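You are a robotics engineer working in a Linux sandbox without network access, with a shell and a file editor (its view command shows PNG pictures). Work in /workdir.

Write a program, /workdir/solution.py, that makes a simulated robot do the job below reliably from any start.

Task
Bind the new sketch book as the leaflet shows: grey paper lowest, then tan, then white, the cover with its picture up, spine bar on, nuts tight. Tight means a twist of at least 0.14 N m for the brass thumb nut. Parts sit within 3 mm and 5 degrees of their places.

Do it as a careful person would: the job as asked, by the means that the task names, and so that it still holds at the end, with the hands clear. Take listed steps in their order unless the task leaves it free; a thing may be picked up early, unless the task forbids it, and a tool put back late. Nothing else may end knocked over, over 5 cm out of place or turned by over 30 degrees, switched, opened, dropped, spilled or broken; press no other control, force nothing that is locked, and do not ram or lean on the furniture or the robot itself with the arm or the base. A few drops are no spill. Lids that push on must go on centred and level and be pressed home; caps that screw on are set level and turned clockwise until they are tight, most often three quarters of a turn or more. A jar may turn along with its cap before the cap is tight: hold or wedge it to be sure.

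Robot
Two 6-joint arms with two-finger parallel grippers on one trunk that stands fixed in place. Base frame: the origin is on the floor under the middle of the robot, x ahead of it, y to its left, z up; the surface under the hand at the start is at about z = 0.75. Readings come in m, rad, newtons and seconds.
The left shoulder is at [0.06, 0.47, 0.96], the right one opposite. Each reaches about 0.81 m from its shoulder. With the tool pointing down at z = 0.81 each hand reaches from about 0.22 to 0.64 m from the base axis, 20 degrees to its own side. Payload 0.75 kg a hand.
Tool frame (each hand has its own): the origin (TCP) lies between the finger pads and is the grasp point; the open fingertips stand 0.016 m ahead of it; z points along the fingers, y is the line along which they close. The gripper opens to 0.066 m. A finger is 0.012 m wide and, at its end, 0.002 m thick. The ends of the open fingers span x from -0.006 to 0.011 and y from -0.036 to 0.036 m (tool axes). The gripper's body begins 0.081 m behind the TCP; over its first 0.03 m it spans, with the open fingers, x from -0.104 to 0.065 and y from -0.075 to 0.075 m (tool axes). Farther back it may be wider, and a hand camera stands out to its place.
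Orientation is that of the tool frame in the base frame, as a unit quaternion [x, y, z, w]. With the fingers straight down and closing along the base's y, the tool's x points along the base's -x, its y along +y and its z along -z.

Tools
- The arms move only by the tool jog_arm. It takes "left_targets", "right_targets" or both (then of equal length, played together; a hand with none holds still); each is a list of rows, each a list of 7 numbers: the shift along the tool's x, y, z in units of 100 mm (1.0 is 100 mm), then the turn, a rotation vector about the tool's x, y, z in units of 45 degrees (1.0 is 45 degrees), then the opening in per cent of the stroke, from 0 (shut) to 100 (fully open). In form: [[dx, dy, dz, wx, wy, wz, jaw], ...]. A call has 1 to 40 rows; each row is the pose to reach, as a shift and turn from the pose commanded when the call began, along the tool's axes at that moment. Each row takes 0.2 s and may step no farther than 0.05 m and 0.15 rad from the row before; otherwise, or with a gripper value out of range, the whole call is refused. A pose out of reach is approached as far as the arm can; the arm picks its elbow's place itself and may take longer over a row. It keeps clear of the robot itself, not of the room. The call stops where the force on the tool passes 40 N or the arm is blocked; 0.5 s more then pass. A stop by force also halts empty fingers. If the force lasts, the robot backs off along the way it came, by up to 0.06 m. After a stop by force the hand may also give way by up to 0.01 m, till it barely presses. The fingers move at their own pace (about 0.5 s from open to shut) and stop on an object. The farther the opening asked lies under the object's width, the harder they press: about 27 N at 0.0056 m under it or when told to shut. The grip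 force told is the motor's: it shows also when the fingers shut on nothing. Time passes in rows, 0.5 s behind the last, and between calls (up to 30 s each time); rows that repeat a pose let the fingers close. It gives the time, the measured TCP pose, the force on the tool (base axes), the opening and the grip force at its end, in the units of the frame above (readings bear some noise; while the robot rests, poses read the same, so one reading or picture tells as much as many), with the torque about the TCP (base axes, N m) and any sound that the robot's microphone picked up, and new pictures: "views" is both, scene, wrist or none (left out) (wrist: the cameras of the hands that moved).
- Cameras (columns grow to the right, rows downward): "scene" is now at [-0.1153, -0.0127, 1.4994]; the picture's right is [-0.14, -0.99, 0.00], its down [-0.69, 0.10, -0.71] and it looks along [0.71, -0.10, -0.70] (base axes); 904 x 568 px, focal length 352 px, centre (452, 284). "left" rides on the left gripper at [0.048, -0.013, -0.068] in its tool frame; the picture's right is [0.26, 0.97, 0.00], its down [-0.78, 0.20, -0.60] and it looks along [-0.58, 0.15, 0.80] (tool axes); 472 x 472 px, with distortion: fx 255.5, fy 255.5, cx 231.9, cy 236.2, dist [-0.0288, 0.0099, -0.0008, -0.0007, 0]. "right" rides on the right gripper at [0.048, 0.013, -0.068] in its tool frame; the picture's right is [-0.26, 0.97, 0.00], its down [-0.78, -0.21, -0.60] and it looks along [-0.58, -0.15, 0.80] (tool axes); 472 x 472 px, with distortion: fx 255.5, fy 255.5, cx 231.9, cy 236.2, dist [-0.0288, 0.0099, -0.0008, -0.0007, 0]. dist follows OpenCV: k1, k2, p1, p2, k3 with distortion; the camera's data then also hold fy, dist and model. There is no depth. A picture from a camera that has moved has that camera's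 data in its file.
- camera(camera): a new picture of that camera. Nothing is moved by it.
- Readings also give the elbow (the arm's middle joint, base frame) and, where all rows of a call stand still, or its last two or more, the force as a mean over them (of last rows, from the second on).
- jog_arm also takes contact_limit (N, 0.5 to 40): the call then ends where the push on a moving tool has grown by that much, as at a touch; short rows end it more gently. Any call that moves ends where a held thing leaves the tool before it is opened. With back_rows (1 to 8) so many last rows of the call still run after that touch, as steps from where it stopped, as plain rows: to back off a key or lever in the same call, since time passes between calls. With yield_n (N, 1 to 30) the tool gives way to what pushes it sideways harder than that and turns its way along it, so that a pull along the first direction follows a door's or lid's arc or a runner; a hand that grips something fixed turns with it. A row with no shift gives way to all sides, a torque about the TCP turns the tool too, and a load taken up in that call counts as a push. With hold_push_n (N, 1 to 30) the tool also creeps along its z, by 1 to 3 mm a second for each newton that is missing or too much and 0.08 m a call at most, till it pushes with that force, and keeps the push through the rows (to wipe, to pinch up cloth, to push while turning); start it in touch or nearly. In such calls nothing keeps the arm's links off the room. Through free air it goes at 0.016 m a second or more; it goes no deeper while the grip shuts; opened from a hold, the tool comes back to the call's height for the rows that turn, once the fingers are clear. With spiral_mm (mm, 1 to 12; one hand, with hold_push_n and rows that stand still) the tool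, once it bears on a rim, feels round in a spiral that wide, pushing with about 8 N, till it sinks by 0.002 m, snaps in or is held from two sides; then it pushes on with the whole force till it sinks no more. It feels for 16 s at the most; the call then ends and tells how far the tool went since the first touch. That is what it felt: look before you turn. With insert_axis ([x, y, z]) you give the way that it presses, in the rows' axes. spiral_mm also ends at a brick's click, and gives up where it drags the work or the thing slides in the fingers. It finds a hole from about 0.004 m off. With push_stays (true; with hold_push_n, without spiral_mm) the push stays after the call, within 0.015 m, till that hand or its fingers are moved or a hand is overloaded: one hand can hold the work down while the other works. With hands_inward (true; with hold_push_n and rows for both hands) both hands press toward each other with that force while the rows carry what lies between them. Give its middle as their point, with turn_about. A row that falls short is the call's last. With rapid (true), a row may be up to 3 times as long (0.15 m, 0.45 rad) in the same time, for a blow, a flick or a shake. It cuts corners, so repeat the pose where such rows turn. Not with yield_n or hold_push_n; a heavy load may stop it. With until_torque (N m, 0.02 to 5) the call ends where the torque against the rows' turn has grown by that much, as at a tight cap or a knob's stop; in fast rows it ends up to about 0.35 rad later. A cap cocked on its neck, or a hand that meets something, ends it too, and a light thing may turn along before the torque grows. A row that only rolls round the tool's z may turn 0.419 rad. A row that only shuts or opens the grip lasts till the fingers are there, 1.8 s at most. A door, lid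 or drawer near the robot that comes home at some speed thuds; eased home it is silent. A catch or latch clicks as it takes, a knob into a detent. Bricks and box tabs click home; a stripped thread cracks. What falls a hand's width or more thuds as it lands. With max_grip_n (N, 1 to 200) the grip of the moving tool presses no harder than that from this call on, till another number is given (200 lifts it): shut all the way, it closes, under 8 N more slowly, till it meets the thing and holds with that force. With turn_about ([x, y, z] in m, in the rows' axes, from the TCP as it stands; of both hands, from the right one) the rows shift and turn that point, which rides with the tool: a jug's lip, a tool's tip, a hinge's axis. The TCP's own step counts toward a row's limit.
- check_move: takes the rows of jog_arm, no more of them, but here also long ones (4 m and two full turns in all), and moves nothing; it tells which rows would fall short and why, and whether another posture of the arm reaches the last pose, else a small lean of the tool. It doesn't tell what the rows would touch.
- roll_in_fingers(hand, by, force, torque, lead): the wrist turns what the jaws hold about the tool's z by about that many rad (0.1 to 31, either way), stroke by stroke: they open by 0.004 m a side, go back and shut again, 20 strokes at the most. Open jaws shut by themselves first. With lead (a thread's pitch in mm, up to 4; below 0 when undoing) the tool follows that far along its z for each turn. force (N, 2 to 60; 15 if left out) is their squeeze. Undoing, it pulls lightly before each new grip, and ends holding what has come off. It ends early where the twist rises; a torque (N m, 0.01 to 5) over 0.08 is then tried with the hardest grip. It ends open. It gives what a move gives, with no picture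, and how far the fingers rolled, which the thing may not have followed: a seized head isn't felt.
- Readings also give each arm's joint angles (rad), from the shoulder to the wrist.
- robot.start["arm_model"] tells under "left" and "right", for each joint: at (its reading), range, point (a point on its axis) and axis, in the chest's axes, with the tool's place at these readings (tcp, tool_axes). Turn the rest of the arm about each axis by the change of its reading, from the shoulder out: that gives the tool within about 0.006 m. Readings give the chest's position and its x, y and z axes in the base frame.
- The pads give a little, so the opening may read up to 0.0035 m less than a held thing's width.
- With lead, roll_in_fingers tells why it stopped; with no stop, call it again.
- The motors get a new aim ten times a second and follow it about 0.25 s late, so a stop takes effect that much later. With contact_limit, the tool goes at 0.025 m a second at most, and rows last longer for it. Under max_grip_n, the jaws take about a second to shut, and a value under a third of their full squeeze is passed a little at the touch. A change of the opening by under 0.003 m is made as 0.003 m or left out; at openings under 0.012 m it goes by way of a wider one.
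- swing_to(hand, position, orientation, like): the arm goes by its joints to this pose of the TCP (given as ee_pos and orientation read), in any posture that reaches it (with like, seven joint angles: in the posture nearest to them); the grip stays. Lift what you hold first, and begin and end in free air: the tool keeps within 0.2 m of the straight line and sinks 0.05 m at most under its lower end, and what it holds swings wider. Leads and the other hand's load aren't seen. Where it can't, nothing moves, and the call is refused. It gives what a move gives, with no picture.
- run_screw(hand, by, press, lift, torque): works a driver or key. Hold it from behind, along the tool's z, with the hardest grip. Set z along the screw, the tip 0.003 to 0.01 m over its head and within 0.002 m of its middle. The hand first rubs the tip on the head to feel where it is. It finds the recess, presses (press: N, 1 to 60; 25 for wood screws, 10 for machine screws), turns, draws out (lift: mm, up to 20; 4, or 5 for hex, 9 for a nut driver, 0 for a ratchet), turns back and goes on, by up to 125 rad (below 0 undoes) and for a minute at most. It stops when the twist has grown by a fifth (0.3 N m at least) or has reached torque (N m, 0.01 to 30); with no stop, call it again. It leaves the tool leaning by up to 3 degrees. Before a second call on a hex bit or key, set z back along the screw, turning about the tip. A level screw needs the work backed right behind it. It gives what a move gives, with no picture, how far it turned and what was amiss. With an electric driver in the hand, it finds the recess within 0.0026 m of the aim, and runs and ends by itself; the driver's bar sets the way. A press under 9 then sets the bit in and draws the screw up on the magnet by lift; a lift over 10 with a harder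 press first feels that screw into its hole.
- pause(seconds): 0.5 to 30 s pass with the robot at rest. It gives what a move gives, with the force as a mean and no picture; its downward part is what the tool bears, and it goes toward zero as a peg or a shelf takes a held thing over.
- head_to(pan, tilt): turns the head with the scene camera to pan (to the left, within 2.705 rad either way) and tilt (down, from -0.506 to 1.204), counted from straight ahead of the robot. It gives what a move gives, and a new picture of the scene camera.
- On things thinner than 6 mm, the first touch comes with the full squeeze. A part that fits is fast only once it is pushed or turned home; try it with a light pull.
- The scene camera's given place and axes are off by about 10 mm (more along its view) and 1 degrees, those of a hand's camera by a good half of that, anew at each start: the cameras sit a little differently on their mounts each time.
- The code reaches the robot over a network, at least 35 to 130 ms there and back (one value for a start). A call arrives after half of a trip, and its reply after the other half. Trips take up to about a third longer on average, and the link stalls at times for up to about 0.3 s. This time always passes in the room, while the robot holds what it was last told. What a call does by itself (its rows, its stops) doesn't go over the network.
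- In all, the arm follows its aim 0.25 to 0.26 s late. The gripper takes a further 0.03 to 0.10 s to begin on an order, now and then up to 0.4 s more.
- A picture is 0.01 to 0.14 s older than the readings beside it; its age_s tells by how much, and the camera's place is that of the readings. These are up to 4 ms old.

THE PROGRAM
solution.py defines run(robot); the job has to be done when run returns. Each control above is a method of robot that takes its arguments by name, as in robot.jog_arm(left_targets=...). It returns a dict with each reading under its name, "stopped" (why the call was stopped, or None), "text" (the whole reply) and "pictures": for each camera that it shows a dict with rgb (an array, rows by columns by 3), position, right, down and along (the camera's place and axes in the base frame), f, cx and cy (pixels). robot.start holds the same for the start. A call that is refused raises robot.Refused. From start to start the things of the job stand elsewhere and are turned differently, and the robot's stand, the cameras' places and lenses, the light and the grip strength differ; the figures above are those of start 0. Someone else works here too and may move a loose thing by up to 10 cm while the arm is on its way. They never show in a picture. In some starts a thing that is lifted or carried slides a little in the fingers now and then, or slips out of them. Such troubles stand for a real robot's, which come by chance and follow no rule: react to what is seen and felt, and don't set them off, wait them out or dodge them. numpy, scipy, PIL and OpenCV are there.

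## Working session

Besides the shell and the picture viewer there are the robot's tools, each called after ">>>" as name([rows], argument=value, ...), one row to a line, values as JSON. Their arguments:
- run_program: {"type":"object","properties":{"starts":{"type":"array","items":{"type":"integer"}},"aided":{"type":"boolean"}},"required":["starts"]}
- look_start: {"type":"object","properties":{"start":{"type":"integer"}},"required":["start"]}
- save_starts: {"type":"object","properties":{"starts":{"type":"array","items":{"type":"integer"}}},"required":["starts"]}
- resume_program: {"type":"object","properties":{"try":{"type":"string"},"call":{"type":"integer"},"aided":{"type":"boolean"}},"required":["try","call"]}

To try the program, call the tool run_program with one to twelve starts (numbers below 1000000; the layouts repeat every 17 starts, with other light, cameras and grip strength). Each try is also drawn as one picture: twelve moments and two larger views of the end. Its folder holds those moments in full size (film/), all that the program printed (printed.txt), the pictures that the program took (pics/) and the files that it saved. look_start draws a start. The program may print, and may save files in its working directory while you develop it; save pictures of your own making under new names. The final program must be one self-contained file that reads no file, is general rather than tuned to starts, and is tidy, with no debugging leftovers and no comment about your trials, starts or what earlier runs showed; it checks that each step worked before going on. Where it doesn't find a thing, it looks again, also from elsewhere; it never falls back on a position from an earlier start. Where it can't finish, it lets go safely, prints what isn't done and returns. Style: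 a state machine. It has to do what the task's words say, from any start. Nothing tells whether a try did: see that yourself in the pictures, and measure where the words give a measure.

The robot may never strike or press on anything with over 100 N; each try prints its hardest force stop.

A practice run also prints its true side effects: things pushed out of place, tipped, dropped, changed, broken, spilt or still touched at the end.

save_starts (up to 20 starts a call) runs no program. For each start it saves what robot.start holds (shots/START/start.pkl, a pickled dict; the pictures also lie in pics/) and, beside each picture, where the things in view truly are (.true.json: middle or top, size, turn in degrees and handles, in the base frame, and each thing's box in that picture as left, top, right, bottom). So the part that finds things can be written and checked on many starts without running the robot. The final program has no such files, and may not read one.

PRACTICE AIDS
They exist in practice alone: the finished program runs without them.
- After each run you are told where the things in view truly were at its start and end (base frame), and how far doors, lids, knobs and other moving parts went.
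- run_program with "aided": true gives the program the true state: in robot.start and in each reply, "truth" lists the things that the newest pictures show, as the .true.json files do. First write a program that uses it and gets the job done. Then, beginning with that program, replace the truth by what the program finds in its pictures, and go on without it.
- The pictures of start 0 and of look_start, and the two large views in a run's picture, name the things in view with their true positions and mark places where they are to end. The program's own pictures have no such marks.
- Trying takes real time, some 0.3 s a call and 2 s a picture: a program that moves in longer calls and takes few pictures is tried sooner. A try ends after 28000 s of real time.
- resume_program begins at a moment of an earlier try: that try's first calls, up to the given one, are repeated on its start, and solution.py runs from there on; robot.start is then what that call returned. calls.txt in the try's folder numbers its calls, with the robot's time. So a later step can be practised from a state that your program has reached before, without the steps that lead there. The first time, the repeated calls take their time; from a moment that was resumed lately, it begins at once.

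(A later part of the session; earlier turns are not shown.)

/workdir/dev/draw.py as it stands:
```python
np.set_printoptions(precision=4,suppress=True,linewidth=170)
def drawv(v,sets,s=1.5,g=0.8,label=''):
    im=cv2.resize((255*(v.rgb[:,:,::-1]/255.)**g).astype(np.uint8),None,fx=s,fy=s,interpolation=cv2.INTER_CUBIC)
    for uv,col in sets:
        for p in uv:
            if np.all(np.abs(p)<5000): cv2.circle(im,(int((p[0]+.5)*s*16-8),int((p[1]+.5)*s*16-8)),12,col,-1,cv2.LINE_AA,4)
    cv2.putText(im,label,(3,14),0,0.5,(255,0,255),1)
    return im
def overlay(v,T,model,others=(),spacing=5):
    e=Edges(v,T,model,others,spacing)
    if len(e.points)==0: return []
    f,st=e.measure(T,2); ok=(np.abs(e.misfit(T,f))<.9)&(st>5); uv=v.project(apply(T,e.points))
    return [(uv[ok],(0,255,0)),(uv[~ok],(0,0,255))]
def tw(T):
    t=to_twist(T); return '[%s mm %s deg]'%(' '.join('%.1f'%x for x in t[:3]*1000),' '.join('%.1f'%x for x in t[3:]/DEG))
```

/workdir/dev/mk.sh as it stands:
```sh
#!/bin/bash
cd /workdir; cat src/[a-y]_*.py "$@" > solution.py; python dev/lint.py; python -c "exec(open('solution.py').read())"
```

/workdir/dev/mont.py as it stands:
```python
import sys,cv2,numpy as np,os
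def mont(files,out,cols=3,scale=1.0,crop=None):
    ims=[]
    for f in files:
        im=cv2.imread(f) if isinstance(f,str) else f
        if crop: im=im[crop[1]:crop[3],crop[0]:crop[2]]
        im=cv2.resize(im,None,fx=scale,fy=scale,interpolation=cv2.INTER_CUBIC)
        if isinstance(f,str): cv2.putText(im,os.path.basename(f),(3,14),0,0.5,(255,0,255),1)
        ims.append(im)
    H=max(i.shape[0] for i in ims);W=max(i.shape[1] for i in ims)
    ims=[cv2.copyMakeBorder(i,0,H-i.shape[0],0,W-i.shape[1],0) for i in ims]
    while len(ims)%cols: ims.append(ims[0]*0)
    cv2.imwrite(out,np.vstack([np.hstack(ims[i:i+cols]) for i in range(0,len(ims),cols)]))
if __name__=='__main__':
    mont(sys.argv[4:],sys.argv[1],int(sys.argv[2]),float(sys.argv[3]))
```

View /workdir/runs/058_start82/film.png

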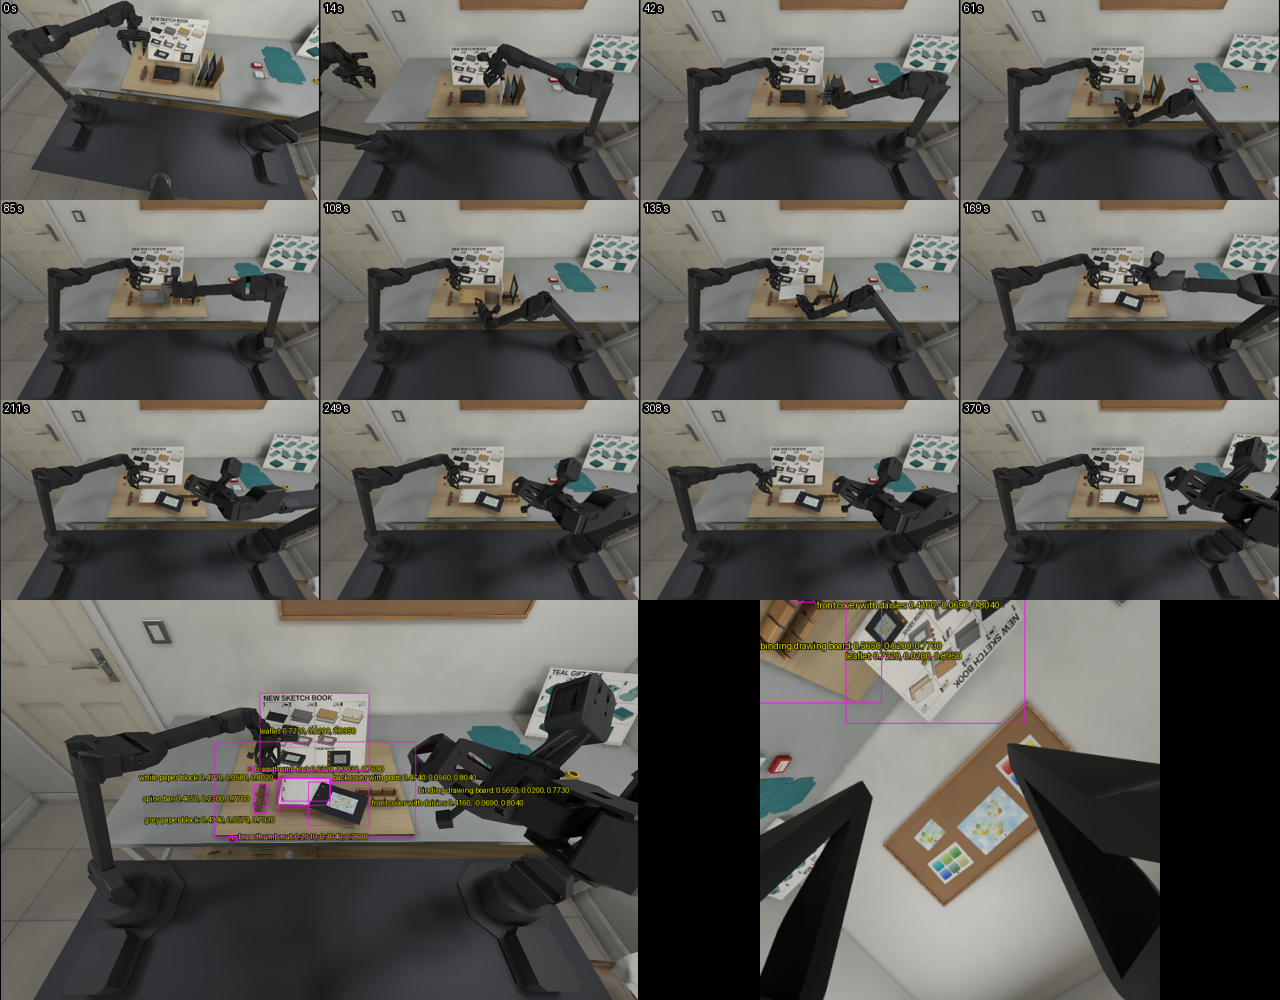

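View /workdir/runs/058_start83/film.png

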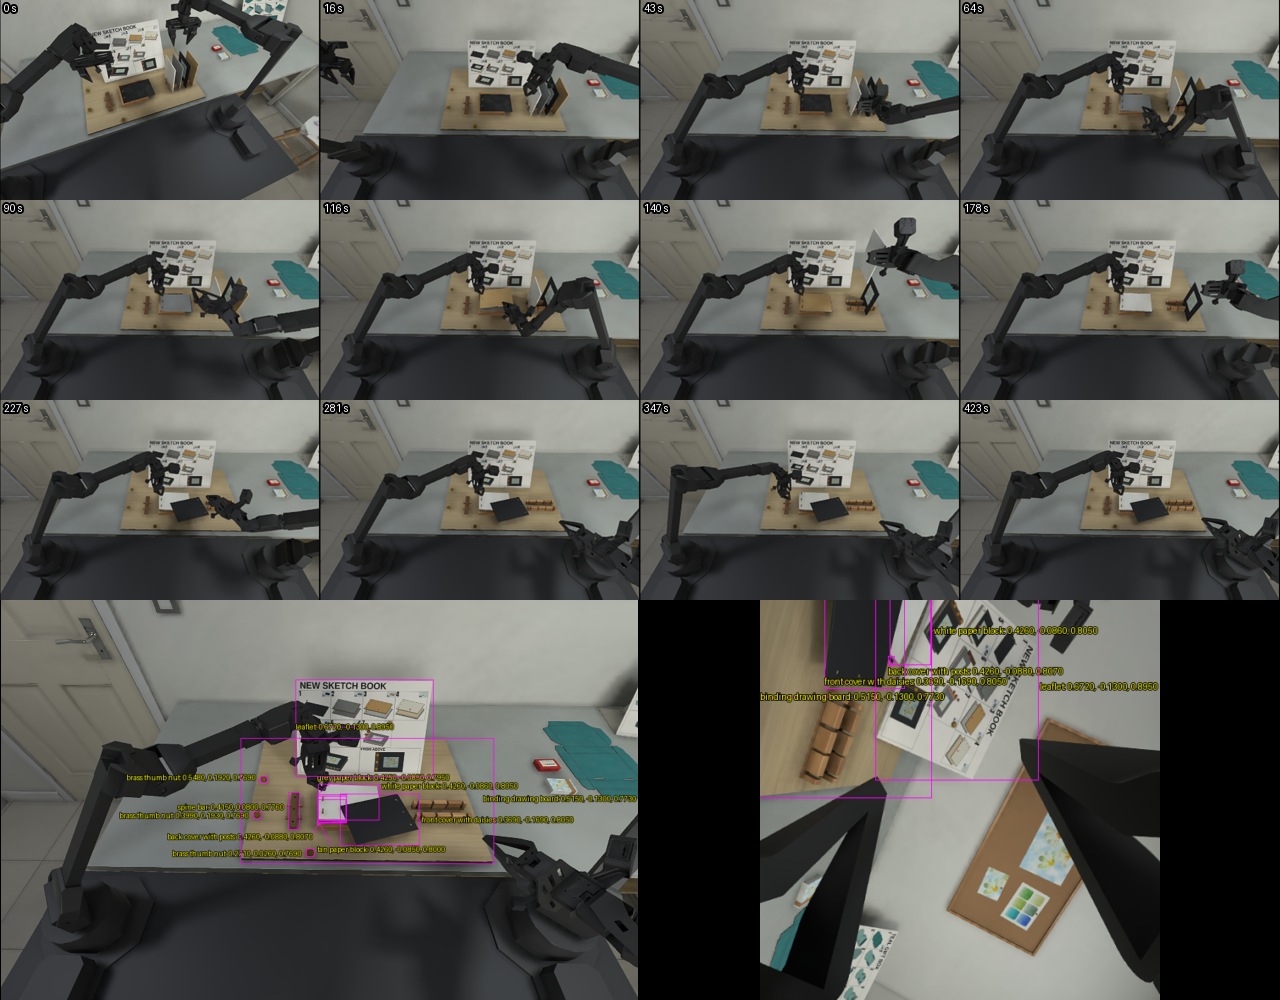

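View /workdir/runs/058_start84/film.png

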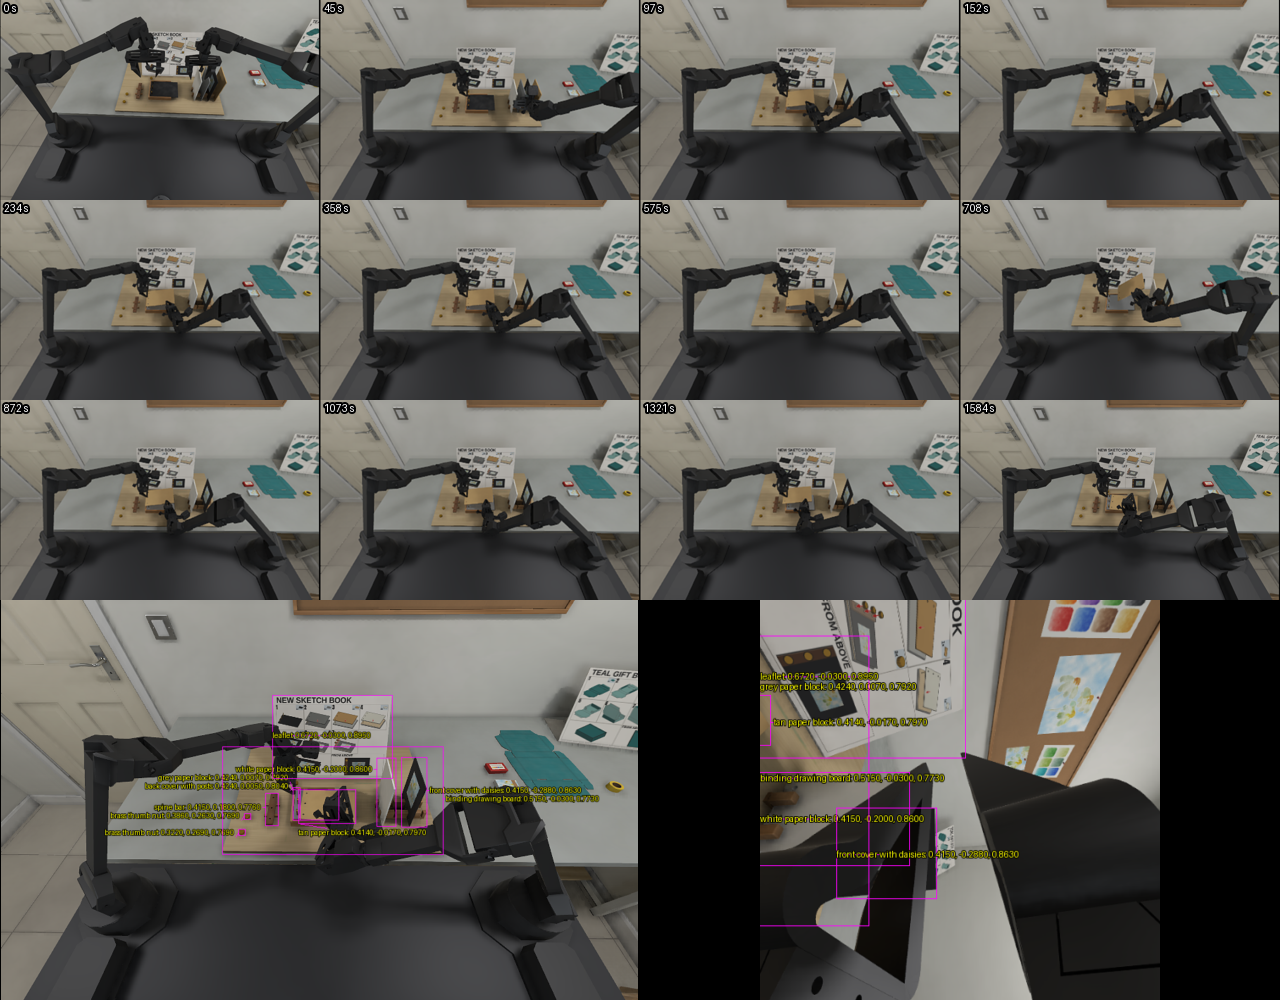

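```bash
cd /workdir && dev/mk.sh dev/z_debug.py dev/x2.py | tail -2; cat dev/x2.py; cat dev/x3.py; cat dev/sum.sh; cat dev/show.py | head -60; ls dev
```

```text
def run(robot):
    job=Job(robot); DBG['link']=job.link; truth_hook()
    try: job.run()
    finally: dump()
def run(robot):
    job=Job(robot); DBG['link']=job.link; restore(job,STATE); truth_hook(); DBG['until']=UNTIL; DBG['maxn']=MAXN
    job.find_board=getattr(job,FROM or STATE_NAME)
    try: job.run()
    finally: dump()
#!/bin/bash
for d in /workdir/runs/$1*; do echo "#### $d"; grep "==\|TROUBLE\|STOPPED\|SOUND\|twists\|spots\|rest \|not placed" $d/log.txt | sed 's/np.float64//g; s/stopped in row//' | awk '/== turn_nut/{n++; next} /== (carry|bring|release|thread|check_part|take_plate|recover|survey|study_rack|find_board)/{next} {if(n){printf "turn x%d | ",n;n=0}; printf "%s | ", substr($0,1,130)} END{print ""}' | sed 's/ [0-9]*s\] */] /g; s/== //g'; done
# show.py run cols scale fit-numbers (a-b ranges) ; vN shows the raw view
exec(open('/workdir/dev/lib.py').read())
def unplain(t): return Finger(t[0]) if len(t)==1 else Solid(*t)
def getview(d,n):
    p=pickle.load(open('%s/v%03d.pkl'%(d,n),'rb')); v=View.__new__(View); v.__dict__.update(p); v._blurred={}; v.pose=p.get('pose',p.get('told')); v.mask=np.zeros(v.rgb.shape[:2],np.uint8); return v
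def getfit(d,fits,k):
    f=fits[k]; v=getview(d,f['n']); v.mask=np.unpackbits(f['mask'])[:v.mask.size].reshape(v.mask.shape)
    v.pose=f.get('pose',v.pose)
    return v,[unplain(t) for t in f['model']],[unplain(t) for t in f['others']],f
def rundir(s): return sorted(glob.glob('/workdir/runs/%s*'%s))[0] if not os.path.isdir('/workdir/runs/'+s) else '/workdir/runs/'+s
if __name__=='__main__':
    d=rundir(sys.argv[1]); fits=pickle.load(open(d+'/fits.pkl','rb')); ims=[]; s=float(sys.argv[3]); crop=None
    for a in sys.argv[4:]:
        if a[0]=='c': crop=[int(int(x)*s) for x in a[1:].split(',')]; continue
        raw=a[0]=='v'; a=a.lstrip('v'); lo,hi=(a.split('-')*2)[:2]
        for k in range(int(lo),int(hi)+1):
            if raw: im=drawv(getview(d,k),[],s); lab='v%d'%k
            else: v,m,o,f=getfit(d,fits,k); im=drawv(v,overlay(v,f['place'],m,o),s); lab='%d v%d %.2f'%(k,f['n'],f['share'])
            if crop: im=im[crop[1]:crop[3],crop[0]:crop[2]].copy()
            cv2.putText(im,lab,(3,14),0,0.5,(255,0,255),1); ims.append(im)
    mont(ims,'/workdir/v/a.png',int(sys.argv[2]))
arm.py
base.py
board.py
build.py
clear.py
crop.py
draw.py
e1.py
e10.py
e11.py
e2.py
e3.py
e4.py
e5.py
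e6.py
e7.py
e8.py
e9.py
ed.py
embed.py
final.py
final_v1.py
final_v2.py
fing.pkl
fing.py
first.py
kin.py
lg.sh
lib.py
lint.py
mk.sh
mont.py
mv.py
n1.py
n10.py
n11.py
n12.py
n13.py
n14.py
n15.py
n16.py
n17.py
n18.py
n19.py
n2.py
n20.py
n21.py
n22.py
n23.py
n24.py
n3.py
n30.py
n31.py
n4.py
n40.py
n41.py
n5.py
n6.py
n7.py
n8.py
n9.py
pk.py
pre_wrap.py
reg.py
res.sh
res1.pkl
res2.pkl
res3.pkl
rise.py
seats.py
seats2.py
show.py
st.py
strokes.py
sum.sh
t0.py
t1.py
t2.py
t3.py
t4.py
t5.py
t6.py
t7.py
t8.py
turns.py
vis0.py
w1.py
w2.py
w3.py
w4.py
x1.py
x10.py
x11.py
x2.py
x3.py
x4.py
x5.py
x6.py
x7.py
x8.py
x9.py
yaw.py
z_debug.py
```

>>> run_program(starts=[82,83,84,87,85], aided=true)

```text
start 82: the program ran to its end; ended at 1024 s after 721 calls; force stops 0; side effects: none; picture: runs/059_start82/film.png
truly, at the start (base frame, m): back cover with posts middle [0.475, 0.055, 0.804], turned -90.0 degrees; grey paper block middle [0.465, -0.195, 0.86], turned 163.0 degrees; tan paper block middle [0.465, -0.285, 0.86], turned 136.0 degrees; white paper block middle [0.465, -0.15, 0.86], turned 146.0 degrees; front cover with daisies middle [0.465, -0.238, 0.863], turned 90.0 degrees; spine bar middle [0.465, 0.23, 0.776], turned -90.0 degrees; brass thumb nut middle [0.291, 0.304, 0.76], turned 79.0 degrees; brass thumb nut middle [0.576, 0.158, 0.769], turned 20.0 degrees; brass thumb nut middle [0.632, 0.303, 0.769], turned -171.0 degrees; daisy card set middle [0.59, -0.657, 0.759], turned -93.0 degrees; binding drawing board middle [0.565, 0.02, 0.773], turned -90.0 degrees
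truly, at the end (base frame, m): back cover with posts middle [0.466, 0.063, 0.804], turned -90.0 degrees; grey paper block middle [0.466, 0.064, 0.792], turned -90.0 degrees; tan paper block middle [0.465, 0.065, 0.797], turned -90.0 degrees; white paper block middle [0.466, 0.065, 0.802], turned -90.0 degrees; front cover with daisies middle [0.465, 0.063, 0.806], turned -90.0 degrees; spine bar middle [0.467, 0.143, 0.811], turned -90.0 degrees; brass thumb nut middle [0.466, 0.144, 0.821], turned 42.0 degrees; brass thumb nut middle [0.513, 0.144, 0.821], turned -18.0 degrees; brass thumb nut middle [0.419, 0.144, 0.821], turned 155.0 degrees; binding drawing board middle [0.557, 0.027, 0.773], turned -90.0 degrees
take_plate: the white paper isn't seen in the rack
take_plate: the white paper isn't seen in the rack
take_bar: the spine bar isn't where it was seen
take_bar: the spine bar isn't where it was seen
take_bar: the spine bar isn't where it was seen
take_bar: the spine bar isn't where it was seen
take_bar: the spine bar isn't where it was seen
take_bar: the spine bar isn't where it was seen
turn_nut: the nut isn't seen on its post
The sketch book is bound.

start 83: the program ran to its end; ended at 978 s after 705 calls; force stops 0; side effects: none; picture: runs/059_start83/film.png
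truly, at the start (base frame, m): back cover with posts middle [0.425, -0.095, 0.804], turned -90.0 degrees; grey paper block middle [0.415, -0.345, 0.86], turned 161.0 degrees; tan paper block middle [0.415, -0.435, 0.86], turned 139.0 degrees; white paper block middle [0.415, -0.3, 0.86], turned 147.0 degrees; front cover with daisies middle [0.415, -0.388, 0.863], turned 90.0 degrees; spine bar middle [0.415, 0.08, 0.776], turned -90.0 degrees; brass thumb nut middle [0.399, 0.193, 0.769], turned -132.0 degrees; brass thumb nut middle [0.548, 0.192, 0.769], turned -8.0 degrees; brass thumb nut middle [0.271, 0.026, 0.769], turned 164.0 degrees; binding drawing board middle [0.515, -0.13, 0.773], turned -90.0 degrees; leaflet middle [0.672, -0.13, 0.895], turned -90.0 degrees
truly, at the end (base frame, m): back cover with posts middle [0.421, -0.089, 0.804], turned -91.0 degrees; grey paper block middle [0.421, -0.087, 0.792], turned -91.0 degrees; tan paper block middle [0.422, -0.087, 0.797], turned -90.0 degrees; white paper block middle [0.421, -0.087, 0.802], turned -90.0 degrees; front cover with daisies middle [0.422, -0.089, 0.806], turned -90.0 degrees; spine bar middle [0.422, -0.008, 0.811], turned -90.0 degrees; brass thumb nut middle [0.422, -0.008, 0.821], turned -98.0 degrees; brass thumb nut middle [0.375, -0.007, 0.821], turned -170.0 degrees; brass thumb nut middle [0.469, -0.008, 0.821], turned 143.0 degrees; binding drawing board middle [0.512, -0.124, 0.773], turned -90.0 degrees
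wipe_plate: the grey paper had to be wiped into its place
turn_nut: the nut isn't seen on its post
take_nut: the nut isn't where it was seen
The sketch book is bound.

start 84: the program ran to its end; ended at 1610 s after 2269 calls; force stops 0; side effects: none; picture: runs/059_start84/film.png
truly, at the start (base frame, m): back cover with posts middle [0.425, 0.005, 0.804], turned -90.0 degrees; grey paper block middle [0.415, -0.245, 0.86], turned 162.0 degrees; tan paper block middle [0.415, -0.335, 0.86], turned 139.0 degrees; white paper block middle [0.415, -0.2, 0.86], turned 147.0 degrees; front cover with daisies middle [0.415, -0.288, 0.863], turned 90.0 degrees; spine bar middle [0.415, 0.18, 0.776], turned -90.0 degrees; brass thumb nut middle [0.386, 0.263, 0.769], turned 30.0 degrees; brass thumb nut middle [0.544, 0.106, 0.769], turned 160.0 degrees; brass thumb nut middle [0.322, 0.269, 0.769], turned 11.0 degrees; binding drawing board middle [0.515, -0.03, 0.773], turned -90.0 degrees; leaflet middle [0.672, -0.03, 0.895], turned -90.0 degrees
truly, at the end (base frame, m): back cover with posts middle [0.425, 0.006, 0.804], turned -90.0 degrees; grey paper block middle [0.424, 0.007, 0.792], turned -90.0 degrees; tan paper block middle [0.433, 0.02, 0.814], turned -102.0 degrees; white paper block middle [0.415, -0.2, 0.86], turned 174.0 degrees; front cover with daisies middle [0.415, -0.288, 0.863], turned 90.0 degrees; spine bar middle [0.415, 0.18, 0.776], turned -90.0 degrees; brass thumb nut middle [0.386, 0.263, 0.769], turned 30.0 degrees; brass thumb nut middle [0.544, 0.106, 0.769], turned 160.0 degrees; brass thumb nut middle [0.322, 0.269, 0.769], turned 11.0 degrees; binding drawing board middle [0.515, -0.03, 0.773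], turned -90.0 degrees; leaflet middle [0.672, -0.03, 0.895], turned -90.0 degrees
thread_part: the tan paper doesn't go onto the posts
thread_part: the tan paper doesn't go onto the posts
thread_part: the tan paper doesn't go onto the posts
thread_part: the tan paper doesn't go onto the posts
thread_part: the tan paper doesn't go onto the posts
thread_part: the tan paper doesn't go onto the posts
thread_part: the tan paper doesn't go onto the posts
thread_part: the tan paper doesn't go onto the posts
thread_part: the tan paper doesn't go onto the posts
thread_part: the tan paper doesn't go onto the posts
thread_part: the tan paper doesn't go onto the posts
thread_part: the tan paper doesn't go onto the posts
thread_part: the tan paper doesn't go onto the posts
thread_part: the tan paper doesn't go onto the posts
thread_part: the tan paper doesn't go onto the posts
thread_part: the tan paper doesn't go onto the posts
thread_part: the tan paper doesn't go onto the posts
thread_part: the tan paper doesn't go onto the posts
thread_part: the tan paper doesn't go onto the posts
thread_part: the tan paper doesn't go onto the posts
thread_part: the tan paper doesn't go onto the posts
thread_part: the tan paper doesn't go onto the posts
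thread_part: the tan paper doesn't go onto the posts
thread_part: the tan paper doesn't go onto the posts
thread_part: the tan paper doesn't go onto the posts
thread_part: the tan paper doesn't go onto the posts
Not done: the tan paper isn't on, the white paper isn't on, the front cover isn't on, the spine bar isn't on, 3 of the nuts aren't tight.

start 87: the program ran to its end; ended at 1197 s after 880 calls; force stops 0; side effects: none; picture: runs/059_start87/film.png
truly, at the start (base frame, m): back cover with posts middle [0.525, 0.005, 0.804], turned -90.0 degrees; grey paper block middle [0.515, -0.245, 0.86], turned 165.0 degrees; tan paper block middle [0.515, -0.335, 0.86], turned 140.0 degrees; white paper block middle [0.515, -0.2, 0.86], turned 149.0 degrees; front cover with daisies middle [0.515, -0.288, 0.863], turned 90.0 degrees; spine bar middle [0.515, 0.18, 0.776], turned -90.0 degrees; brass thumb nut middle [0.56, 0.351, 0.756], turned 87.0 degrees; brass thumb nut middle [0.664, 0.227, 0.769], turned 48.0 degrees; brass thumb nut middle [0.408, 0.152, 0.769], turned 110.0 degrees; daisy card set middle [0.64, -0.707, 0.759], turned -93.0 degrees; binding drawing board middle [0.615, -0.03, 0.773], turned -90.0 degrees
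truly, at the end (base frame, m): grey paper block middle [0.517, 0.014, 0.792], turned -90.0 degrees; tan paper block middle [0.516, 0.015, 0.797], turned -90.0 degrees; white paper block middle [0.515, 0.015, 0.802], turned -91.0 degrees; front cover with daisies middle [0.515, 0.013, 0.806], turned -91.0 degrees; spine bar middle [0.516, 0.094, 0.811], turned -90.0 degrees; brass thumb nut middle [0.47, 0.094, 0.821], turned 55.0 degrees; brass thumb nut middle [0.564, 0.093, 0.821], turned 14.0 degrees; brass thumb nut middle [0.517, 0.093, 0.821], turned 106.0 degrees; daisy card set middle [0.64, -0.707, 0.759], turned -93.0 degrees; binding drawing board middle [0.607, -0.022, 0.773], turned -90.0 degrees; red paint tin middle [0.74, -0.707, 0.76], turned -87.0 degrees
wipe_plate: the grey paper had to be wiped into its place
take_nut: the nut isn't where it was seen
take_nut: the nut isn't where it was seen
tighten_nut: the nut on the post isn't between the fingers
right_nut: the left hand can't reach [-0.099  0.232  0.113]
The sketch book is bound.

start 85: the program ran to its end; ended at 830 s after 589 calls; force stops 0; side effects: none; picture: runs/059_start85/film.png
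truly, at the start (base frame, m): back cover with posts middle [0.475, -0.045, 0.804], turned -90.0 degrees; grey paper block middle [0.465, -0.295, 0.86], turned 161.0 degrees; tan paper block middle [0.465, -0.385, 0.86], turned 139.0 degrees; white paper block middle [0.465, -0.25, 0.86], turned 147.0 degrees; front cover with daisies middle [0.465, -0.338, 0.863], turned 90.0 degrees; spine bar middle [0.465, 0.13, 0.776], turned -90.0 degrees; brass thumb nut middle [0.543, 0.226, 0.769], turned 48.0 degrees; brass thumb nut middle [0.502, 0.076, 0.769], turned -131.0 degrees; brass thumb nut middle [0.317, 0.269, 0.769], turned 124.0 degrees; binding drawing board middle [0.565, -0.08, 0.773], turned -90.0 degrees; leaflet middle [0.722, -0.08, 0.895], turned -90.0 degrees
truly, at the end (base frame, m): back cover with posts middle [0.474, -0.041, 0.804], turned -91.0 degrees; grey paper block middle [0.474, -0.04, 0.792], turned -91.0 degrees; tan paper block middle [0.473, -0.039, 0.797], turned -92.0 degrees; white paper block middle [0.473, -0.039, 0.802], turned -92.0 degrees; front cover with daisies middle [0.475, -0.042, 0.806], turned -91.0 degrees; spine bar middle [0.475, 0.04, 0.811], turned -91.0 degrees; brass thumb nut middle [0.475, 0.04, 0.821], turned 8.0 degrees; brass thumb nut middle [0.428, 0.04, 0.821], turned -120.0 degrees; brass thumb nut middle [0.522, 0.039, 0.821], turned 100.0 degrees; binding drawing board middle [0.564, -0.077, 0.773], turned -90.0 degrees
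The sketch book is bound.
```

```bash
cd /workdir && grep -n "" runs/059_start84/log.txt | grep -v truth | awk -F: '$1>95' | head -130 | cut -c1-190
```

```text
96:[54 78s] width 0.0042 32.9 [1.2 1.3 -0.1 | -0.1 0.3 0.0]
97:[56 82s] == carry_plate
98:[57 86s] == bring_plate
100:    fit 49 v20 l 7 solids share 0.84 n 165 cost 2.4 moved [0.6 0.3 -0.8 | -0.0 0.0 0.0]
101:    fit 50 v20 l 4 solids share 0.80 n 196 cost 0.0 moved [-0.2 -0.2 0.0 | 0.0 0.0 -0.1]
102:[58 86s] book [-0.5 -0.3 0.0 | 0.0 0.0 0.1] 0.8
104:    fit 51 v21 l 11 solids share 0.88 n 353 cost 3.4 moved [0.6 0.3 -1.0 | -0.1 0.0 0.0]
105:    fit 52 v21 l 1 solids share 0.81 n 129 cost 0.7 moved [-7.8 3.0 -2.7 | -0.2 0.2 3.7]
106:    fit 53 v21 l 1 solids share 0.49 n 46 cost 0.1 moved [-0.1 -0.0 -0.1 | -0.0 0.4 -0.1]
107:    fit 54 v21 l 1 solids share 0.82 n 128 cost 0.0 moved [-0.0 0.0 0.0 | 0.0 -0.0 0.0]
108:    fit 55 v21 l 1 solids share 0.42 n 48 cost 0.2 moved [-0.0 -0.5 -0.8 | 0.0 -0.3 -0.2]
109:[59 86s] in hand [-7.8 3.0 -2.7 | -0.2 0.2 3.7] 0.81 [ -50.4 -124.1    5.8]
110:[60 90s] == thread_part
112:    fit 56 v22 l 11 solids share 0.91 n 368 cost 1.5 moved [0.4 -0.7 -0.2 | 0.0 0.0 -0.0]
113:    fit 57 v22 l 1 solids share 0.94 n 141 cost 2.1 moved [0.9 -2.7 0.1 | 0.0 0.3 -0.3]
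114:[61 90s] holes [[3.0, -34.0, 25.0], [3.0, -34.5, 24.6], [3.0, -34.9, 24.2]] aim 5.0 aside [0. 0. 0.] [-1.5, -6.7, 3.6]
116:    fit 58 v23 l 11 solids share 0.86 n 169 cost 0.9 moved [0.4 -0.4 -0.2 | 0.0 0.0 -0.0]
117:    fit 59 v23 l 1 solids share 0.92 n 190 cost 0.6 moved [1.2 -0.7 -0.1 | 0.0 -0.1 -0.2]
118:[63 92s] holes [[1.5, -2.4, 2.6], [1.5, -2.4, 2.6], [1.5, -2.5, 2.6]] aim 4.0 aside [0. 0. 0.] [-1.2, -6.3, 3.9]
120:    fit 60 v24 l 11 solids share 0.85 n 145 cost 0.9 moved [0.4 -0.4 -0.2 | 0.0 0.0 -0.0]
121:    fit 61 v24 l 1 solids share 0.92 n 196 cost 0.1 moved [-0.4 0.2 0.0 | -0.0 0.1 0.1]
122:[65 93s] holes [[0.8, -0.3, 2.6], [0.8, -0.2, 2.7], [0.8, -0.2, 2.7]] aim 2.6 aside [0. 0. 0.] [-1.6, -5.8, 3.6]
124:    fit 62 v25 l 11 solids share 0.86 n 128 cost 0.6 moved [0.4 -0.3 -0.2 | 0.0 0.0 -0.0]
125:    fit 63 v25 l 1 solids share 0.90 n 191 cost 0.1 moved [-0.4 -0.1 0.4 | -0.0 -0.2 0.1]
126:[67 94s] holes [[0.9, -0.2, -3.5], [0.9, -0.1, -3.4], [0.9, -0.0, -3.3]] aim -2.3 aside [0. 0. 0.] [-1.5, -5.5, 4.4]
128:    fit 64 v26 l 11 solids share 0.83 n 123 cost 0.5 moved [0.3 -0.3 -0.2 | 0.0 0.0 -0.0]
129:    fit 65 v26 l 1 solids share 0.88 n 189 cost 0.1 moved [0.0 0.3 0.3 | 0.0 -0.0 -0.0]
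130:[69 95s] holes [[0.9, 0.2, -3.3], [0.9, 0.3, -3.1], [0.9, 0.4, -3.0]] aim -8.0 aside [0. 0. 0.] [-1.2, -4.4, 4.4]
132:    fit 66 v27 l 11 solids share 0.86 n 127 cost 0.5 moved [0.4 -0.2 -0.2 | 0.0 0.0 -0.0]
133:    fit 67 v27 l 1 solids share 0.88 n 189 cost 0.3 moved [-0.3 -0.1 -0.9 | -0.1 0.1 0.0]
134:[71 96s] holes [[0.9, 0.5, -3.1], [0.9, 0.6, -3.0], [0.9, 0.6, -2.8]] aim -8.0 aside [0. 0. 0.] [-1.3, -4.6, 2.8]
136:    fit 68 v28 l 11 solids share 0.86 n 126 cost 0.3 moved [0.3 -0.2 -0.2 | 0.0 0.0 -0.0]
137:    fit 69 v28 l 1 solids share 0.90 n 193 cost 0.2 moved [0.5 -0.6 -0.2 | -0.1 0.0 -0.0]
138:[73 98s] holes [[1.0, 0.7, -3.0], [1.0, 0.7, -2.9], [1.0, 0.8, -2.8]] aim -7.8 aside [0. 0. 0.] [-1.1, -4.2, 2.9]
140:    fit 70 v29 l 11 solids share 0.86 n 125 cost 0.3 moved [0.3 -0.0 -0.2 | 0.0 -0.0 0.0]
141:    fit 71 v29 l 1 solids share 0.90 n 192 cost 0.0 moved [0.0 0.2 -0.0 | -0.0 0.0 0.0]
142:[75 99s] holes [[1.0, 0.8, -3.1], [1.0, 0.9, -3.0], [1.0, 1.0, -2.8]] aim -7.8 aside [0. 0. 0.] [-0.8, -4.5, 3.3]
144:    fit 72 v30 l 11 solids share 0.86 n 124 cost 0.2 moved [0.3 -0.1 -0.2 | 0.0 0.0 -0.0]
145:    fit 73 v30 l 1 solids share 0.90 n 191 cost 0.0 moved [0.1 0.2 0.2 | 0.0 0.0 -0.0]
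146:[77 100s] holes [[0.6, 1.1, -2.6], [0.6, 1.1, -2.6], [0.6, 1.0, -2.7]] aim -7.8 aside [0. 0. 0.] [-0.7, -5.1, 3.1]
148:    fit 74 v31 l 11 solids share 0.88 n 131 cost 0.3 moved [0.3 0.0 -0.2 | 0.0 0.0 -0.0]
149:    fit 75 v31 l 1 solids share 0.91 n 198 cost 0.1 moved [-0.4 0.2 0.2 | 0.1 -0.0 0.1]
150:[79 101s] holes [[-0.0, 2.2, -0.4], [-0.0, 2.3, -0.3], [-0.0, 2.4, -0.2]] aim -7.6 aside [0. 0. 0.] [-0.2, -4.3, 3.7]
152:    fit 76 v32 l 11 solids share 0.86 n 132 cost 0.3 moved [0.3 0.1 -0.2 | 0.0 0.0 -0.0]
153:    fit 77 v32 l 1 solids share 0.92 n 202 cost 0.1 moved [-0.0 -0.2 0.6 | 0.1 0.1 -0.0]
154:[81 102s] holes [[-0.1, 1.8, 5.7], [-0.1, 1.9, 5.9], [-0.1, 1.9, 6.1]] aim 1.0 aside [-0.  0.  0.] [2.9, 6.1, -7.5]
156:    fit 78 v33 l 11 solids share 0.85 n 130 cost 0.3 moved [0.2 0.1 -0.3 | 0.0 0.0 0.0]
157:    fit 79 v33 l 1 solids share 0.92 n 200 cost 0.2 moved [0.8 -0.2 -0.0 | 0.0 -0.0 -0.0]
158:[83 104s] holes [[0.3, 0.7, 4.5], [0.3, 0.7, 4.5], [0.3, 0.6, 4.4]] aim 3.0 aside [-0.  0.  0.] [1.6, 1.7, -0.5]
160:    fit 80 v34 l 11 solids share 0.85 n 129 cost 0.2 moved [0.2 0.1 -0.2 | 0.0 -0.0 0.0]
161:    fit 81 v34 l 1 solids share 0.91 n 199 cost 0.0 moved [-0.1 0.3 0.1 | -0.0 0.0 0.0]
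162:[85 105s] holes [[-1.2, 1.7, 4.8], [-1.2, 1.9, 4.7], [-1.2, 2.1, 4.7]] aim -0.5 aside [-0.  0.  0.] [0.6, 1.7, 1.8]
164:    fit 82 v35 l 11 solids share 0.81 n 135 cost 0.7 moved [0.4 0.3 -0.2 | -0.0 0.0 0.0]
165:    fit 83 v35 l 1 solids share 0.92 n 198 cost 0.3 moved [-0.8 0.7 0.5 | 0.0 0.0 0.1]
166:[87 106s] holes [[0.2, 0.5, 4.7], [0.2, 0.5, 4.5], [0.2, 0.5, 4.3]] aim 3.0 aside [-0.  0.  0.] [0.5, 3.7, -0.4]
168:    fit 84 v36 l 11 solids share 0.82 n 135 cost 0.7 moved [0.3 0.3 -0.2 | -0.0 0.0 0.0]
169:    fit 85 v36 l 1 solids share 0.92 n 200 cost 0.3 moved [-0.0 -0.2 -1.0 | -0.2 -0.0 -0.0]
170:[89 107s] holes [[1.5, 0.4, 5.4], [1.5, 0.2, 5.4], [1.5, 0.0, 5.4]] aim -0.3 aside [-0.  0.  0.] [-2.6, -4.7, 3.6]
172:    fit 86 v37 l 11 solids share 0.78 n 127 cost 0.7 moved [0.4 0.3 -0.2 | -0.0 0.0 0.0]
173:    fit 87 v37 l 1 solids share 0.90 n 194 cost 0.2 moved [-0.0 -0.6 -0.7 | -0.0 0.1 -0.0]
174:[91 108s] holes [[1.4, 0.8, 6.4], [1.4, 0.7, 6.6], [1.4, 0.5, 6.8]] aim 3.0 aside [-0.  0.  0.] [0.8, 2.7, 0.2]
176:    fit 88 v38 l 11 solids share 0.78 n 142 cost 0.3 moved [0.2 0.0 -0.2 | 0.0 0.0 -0.0]
177:    fit 89 v38 l 1 solids share 0.90 n 193 cost 0.0 moved [0.2 0.2 0.3 | 0.0 0.0 -0.0]
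178:[93 109s] holes [[1.5, 0.4, 5.9], [1.5, 0.3, 6.0], [1.5, 0.1, 6.2]] aim 3.0 aside [-0.  0.  0.] [0.7, 2.8, 0.4]
180:    fit 90 v39 l 11 solids share 0.91 n 191 cost 0.5 moved [-0.1 0.0 -0.1 | -0.0 -0.0 -0.1]
181:    fit 91 v39 l 1 solids share 0.93 n 200 cost 0.1 moved [0.3 0.0 0.5 | 0.0 -0.1 -0.0]
182:[95 110s] holes [[1.0, 0.2, 4.1], [1.0, 0.2, 4.1], [1.0, 0.1, 4.0]] aim 3.0 aside [-0.  0.  0.] [0.7, 2.4, -1.1]
184:    fit 92 v40 l 11 solids share 0.89 n 183 cost 0.5 moved [-0.2 0.1 -0.1 | -0.0 -0.0 -0.1]
185:    fit 93 v40 l 1 solids share 0.92 n 201 cost 0.1 moved [-0.1 -0.0 -0.5 | -0.0 0.1 0.0]
186:[97 112s] holes [[0.2, 1.1, 6.2], [0.2, 1.3, 6.3], [0.2, 1.4, 6.4]] aim -0.9 aside [-0.  0.  0.] [-1.7, -3.0, 2.7]
188:    fit 94 v41 l 11 solids share 0.87 n 181 cost 0.3 moved [-0.2 0.1 -0.1 | -0.0 -0.0 -0.0]
189:    fit 95 v41 l 1 solids share 0.92 n 199 cost 0.1 moved [-0.6 0.1 -0.3 | -0.1 -0.0 0.1]
190:[99 113s] holes [[0.2, 1.3, 6.2], [0.2, 1.5, 6.3], [0.2, 1.6, 6.5]] aim 1.4 aside [-0.  0.  0.] [-1.2, -4.5, 1.8]
192:    fit 96 v42 l 11 solids share 0.91 n 188 cost 0.4 moved [-0.2 0.1 -0.2 | -0.0 -0.0 -0.0]
193:    fit 97 v42 l 1 solids share 0.92 n 198 cost 0.5 moved [0.5 -0.1 1.3 | 0.2 -0.1 -0.0]
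194:[101 114s] holes [[-0.3, -0.2, 3.7], [-0.3, -0.1, 3.9], [-0.3, -0.1, 4.1]] aim 3.0 aside [-0.  0.  0.] [1.5, 3.6, -1.4]
196:    fit 98 v43 l 11 solids share 0.82 n 119 cost 1.9 moved [-0.3 -0.6 0.4 | 0.0 -0.0 -0.1]
197:    fit 99 v43 l 1 solids share 0.90 n 191 cost 0.2 moved [0.8 -0.2 0.3 | 0.1 0.1 -0.1]
198:[103 115s] holes [[-0.1, -0.0, 4.0], [-0.1, -0.1, 4.1], [-0.1, -0.2, 4.1]] aim -0.9 aside [-0.  0.  0.] [-2.4, -5.6, 2.5]
200:    fit 100 v44 l 11 solids share 0.85 n 121 cost 1.9 moved [-0.3 -0.6 0.4 | 0.0 -0.0 -0.1]
201:    fit 101 v44 l 1 solids share 0.92 n 203 cost 0.2 moved [-0.5 0.1 -0.7 | -0.1 -0.0 0.1]
202:[105 116s] holes [[-1.0, 1.9, 5.7], [-1.0, 2.1, 5.9], [-1.0, 2.3, 6.1]] aim -0.9 aside [-0.  0.  0.] [-2.2, -4.6, 3.8]
204:    fit 102 v45 l 11 solids share 0.78 n 117 cost 1.9 moved [-0.2 -0.6 0.4 | 0.0 -0.0 -0.1]
205:    fit 103 v45 l 1 solids share 0.88 n 199 cost 44.0 moved [-8.6 5.5 -0.5 | -0.1 0.1 4.2]
206:[107 117s] holes [[-8.4, 1.8, 2.3], [-8.5, 5.1, 1.6], [-8.7, 8.3, 0.9]] aim 3.0 aside [-0.  0.  0.] [-0.5, 3.4, 1.8]
208:    fit 104 v46 l 11 solids share 0.78 n 114 cost 1.0 moved [-0.3 -0.5 0.3 | 0.0 -0.0 -0.0]
209:    fit 105 v46 l 1 solids share 0.91 n 202 cost 0.3 moved [0.6 -0.4 0.5 | 0.3 -0.1 -0.0]
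210:[109 119s] holes [[0.2, 2.0, 11.8], [0.2, 2.2, 12.2], [0.2, 2.3, 12.6]] aim 4.0 aside [-0.  0.  0.] [-0.9, -6.0, 3.7]
212:    fit 106 v47 l 11 solids share 0.77 n 124 cost 1.0 moved [-0.3 -0.5 0.3 | 0.0 -0.0 -0.0]
213:    fit 107 v47 l 1 solids share 0.91 n 200 cost 0.3 moved [-0.6 0.8 0.3 | -0.0 0.0 0.2]
214:[111 120s] holes [[0.7, 1.8, 11.9], [0.7, 1.8, 12.2], [0.7, 1.8, 12.5]] aim 3.0 aside [-0.  0.  0.] [-1.9, -5.5, 4.6]
216:    fit 108 v48 l 11 solids share 0.76 n 123 cost 0.9 moved [-0.2 -0.4 0.2 | 0.0 -0.0 -0.1]
217:    fit 109 v48 l 1 solids share 0.91 n 202 cost 0.3 moved [-0.3 -0.1 -1.1 | -0.1 0.0 0.0]
218:[113 121s] holes [[0.6, 1.8, 10.3], [0.6, 1.8, 10.6], [0.6, 1.8, 10.9]] aim 3.0 aside [-0.  0.  0.] [-0.8, -5.9, 3.3]
220:    fit 110 v49 l 11 solids share 0.79 n 125 cost 0.8 moved [-0.2 -0.4 0.2 | 0.0 -0.0 -0.1]
221:    fit 111 v49 l 1 solids share 0.91 n 198 cost 0.2 moved [0.2 -0.1 0.8 | 0.0 -0.0 -0.1]
222:[115 122s] holes [[0.7, 1.6, 10.0], [0.7, 1.6, 10.3], [0.7, 1.5, 10.6]] aim 3.0 aside [-0.  0.  0.] [1.2, 1.6, 1.2]
224:    fit 112 v50 l 11 solids share 0.77 n 125 cost 0.7 moved [-0.2 -0.3 0.2 | 0.0 0.0 -0.0]
225:    fit 113 v50 l 1 solids share 0.91 n 197 cost 0.0 moved [-0.2 0.0 -0.3 | -0.1 0.0 0.0]
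226:[117 124s] holes [[0.5, 1.2, 8.5], [0.5, 1.1, 8.7], [0.5, 1.0, 8.9]] aim 3.0 aside [-0.  0.  0.] [0.7, -0.2, 1.9]
228:    fit 114 v51 l 11 solids share 0.77 n 126 cost 0.7 moved [-0.2 -0.3 0.2 | 0.0 0.0 -0.0]
229:    fit 115 v51 l 1 solids share 0.91 n 203 cost 0.1 moved [-0.3 0.5 0.1 | -0.0 -0.0 0.1]
230:[119 125s] holes [[-0.7, 1.5, 8.0], [-0.7, 1.6, 8.3], [-0.7, 1.8, 8.6]] aim 3.9 aside [-0.  0.  0.] [1.4, 1.4, 1.8]
232:    fit 116 v52 l 11 solids share 0.77 n 130 cost 0.7 moved [-0.2 -0.3 0.2 | 0.1 -0.0 -0.0]
233:    fit 117 v52 l 1 solids share 0.89 n 193 cost 0.1 moved [0.2 0.0 0.6 | 0.1 -0.1 -0.0]
234:[121 126s] holes [[-0.3, 0.5, 7.1], [-0.3, 0.5, 7.3], [-0.3, 0.5, 7.5]] aim 3.0 aside [-0.  0.  0.] [2.0, 2.2, 1.0]
236:    fit 118 v53 l 11 solids share 0.79 n 131 cost 0.7 moved [-0.3 -0.2 0.2 | 0.1 0.0 -0.0]
237:    fit 119 v53 l 1 solids share 0.89 n 192 cost 0.1 moved [-0.3 0.1 -0.5 | -0.0 0.2 -0.0]
238:[123 127s] holes [[0.4, 1.2, 7.5], [0.4, 1.0, 7.5], [0.4, 0.9, 7.5]] aim 2.5 aside [-0.  0.  0.] [-1.1, -6.4, 2.6]
240:    fit 120 v54 l 11 solids share 0.83 n 146 cost 0.5 moved [-0.2 -0.2 0.1 | 0.1 -0.0 -0.0]
241:    fit 121 v54 l 1 solids share 0.90 n 193 cost 0.5 moved [1.1 -0.8 0.1 | -0.0 -0.2 -0.1]
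242:[125 128s] holes [[1.5, 0.2, 7.8], [1.5, 0.1, 8.1], [1.5, -0.1, 8.3]] aim 2.5 aside [-0.  0.  0.] [0.5, 2.6, 1.3]
244:    fit 122 v55 l 11 solids share 0.87 n 135 cost 0.5 moved [-0.2 -0.3 0.2 | 0.0 0.0 -0.0]
245:    fit 123 v55 l 1 solids share 0.90 n 200 cost 0.2 moved [-0.4 0.0 -0.7 | 0.0 0.2 0.0]
246:[127 129s] holes [[-1.8, 1.2, 5.3], [-1.8, 1.3, 5.3], [-1.8, 1.4, 5.2]] aim 3.0 aside [-0.  0.  0.] [1.9, 1.5, -0.1]
248:    fit 124 v56 l 11 solids share 0.85 n 133 cost 0.4 moved [-0.2 -0.2 0.1 | 0.0 -0.0 -0.0]
249:    fit 125 v56 l 1 solids share 0.91 n 197 cost 0.1 moved [0.3 -0.4 -0.5 | -0.1 -0.0 -0.0]
250:[129 131s] holes [[-0.9, 0.7, 5.5], [-0.9, 0.8, 5.5], [-0.9, 0.9, 5.4]] aim 3.0 aside [-0.  0.  0.] [0.7, 2.0, 1.9]
252:    fit 126 v57 l 11 solids share 0.82 n 134 cost 0.5 moved [-0.2 -0.2 0.2 | 0.0 0.0 -0.0]
253:    fit 127 v57 l 1 solids share 0.88 n 191 cost 0.8 moved [0.1 0.4 1.7 | 0.2 -0.0 -0.0]
254:[131 132s] holes [[0.5, 1.0, 7.0], [0.5, 1.1, 7.1], [0.5, 1.2, 7.2]] aim 0.5 aside [-0.  0.  0.] [-2.2, -5.5, 2.6]
256:    fit 128 v58 l 11 solids share 0.85 n 148 cost 0.3 moved [-0.2 -0.2 0.1 | 0.0 -0.0 -0.0]
257:    fit 129 v58 l 1 solids share 0.92 n 199 cost 0.0 moved [0.2 -0.1 0.0 | 0.0 0.1 -0.0]
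258:[133 133s] holes [[2.4, 1.0, 9.4], [2.4, 0.7, 9.6], [2.4, 0.4, 9.9]] aim 2.2 aside [-0.  0.  0.] [-1.7, -6.3, 3.8]
260:    fit 130 v59 l 11 solids share 0.82 n 148 cost 0.4 moved [-0.2 -0.2 0.1 | 0.0 0.0 -0.0]
261:    fit 131 v59 l 1 solids share 0.88 n 188 cost 0.2 moved [-0.6 0.2 -0.6 | -0.1 -0.1 0.1]
262:[135 134s] holes [[-0.4, 0.5, 6.6], [-0.4, 0.4, 6.8], [-0.4, 0.4, 7.0]] aim 3.0 aside [-0.  0.  0.] [1.9, 2.0, 0.1]
264:    fit 132 v60 l 11 solids share 0.83 n 142 cost 0.3 moved [-0.2 -0.1 0.1 | 0.0 0.0 -0.0]
265:    fit 133 v60 l 1 solids share 0.92 n 203 cost 0.2 moved [0.3 -0.2 -0.7 | -0.1 0.1 -0.0]
266:[137 135s] holes [[0.7, 1.4, 7.8], [0.7, 1.4, 8.0], [0.7, 1.5, 8.2]] aim 2.0 aside [-0.  0.  0.] [-2.7, -6.0, 3.2]
```

```bash
cd /workdir && ls runs/059_start84/film; cat dev/lib.py | head -40; cat dev/mv.py; python - <<'E'
import cv2,glob
fs=sorted(glob.glob('/workdir/runs/059_start84/film/*'))
ims=[cv2.imread(f) for f in fs[2:6]]
print(ims[0].shape)
h,w=ims[0].shape[:2]
ims=[cv2.resize(i[int(h*.25):int(h*.8),int(w*.3):int(w*.85)],None,fx=1.3,fy=1.3,interpolation=cv2.INTER_CUBIC) for i in ims]
import numpy as np
cv2.imwrite('/workdir/v/a.png',np.vstack([np.hstack(ims[:2]),np.hstack(ims[2:])]))
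E
```

```text
00_0s.png
01_46s.png
02_95s.png
03_150s.png
04_233s.png
05_355s.png
06_572s.png
07_705s.png
08_869s.png
09_1069s.png
10_1314s.png
11_1610s.png
import sys,pickle,json,time,glob,os
sys.path.insert(0,'/workdir/dev')
from mont import mont
for f_ in sorted(glob.glob('/workdir/src/[a-y]_*.py')): exec(compile(open(f_).read(),f_,'exec'))
exec(open('/workdir/dev/draw.py').read())
exec(open('/workdir/dev/lib.py').read())
for m in pickle.load(open(glob.glob('/workdir/runs/%s*'%sys.argv[1])[0]+'/moves.pkl','rb')):
    if len(sys.argv)>2 and m['side'][0]!=sys.argv[2]: continue
    mid,half=dead_band(m['q']); print(m['side'][0],'%.0f'%m['t'],(m['q']/DEG).round().astype(int),'dq',((m['q']-m['q0'])*1e3).round().astype(int),'c-q-mid',((m['c']-m['q']-mid)*1e3).round().astype(int),'half',(half*1e3).round().astype(int)[1:3])
(400, 640, 3)
```

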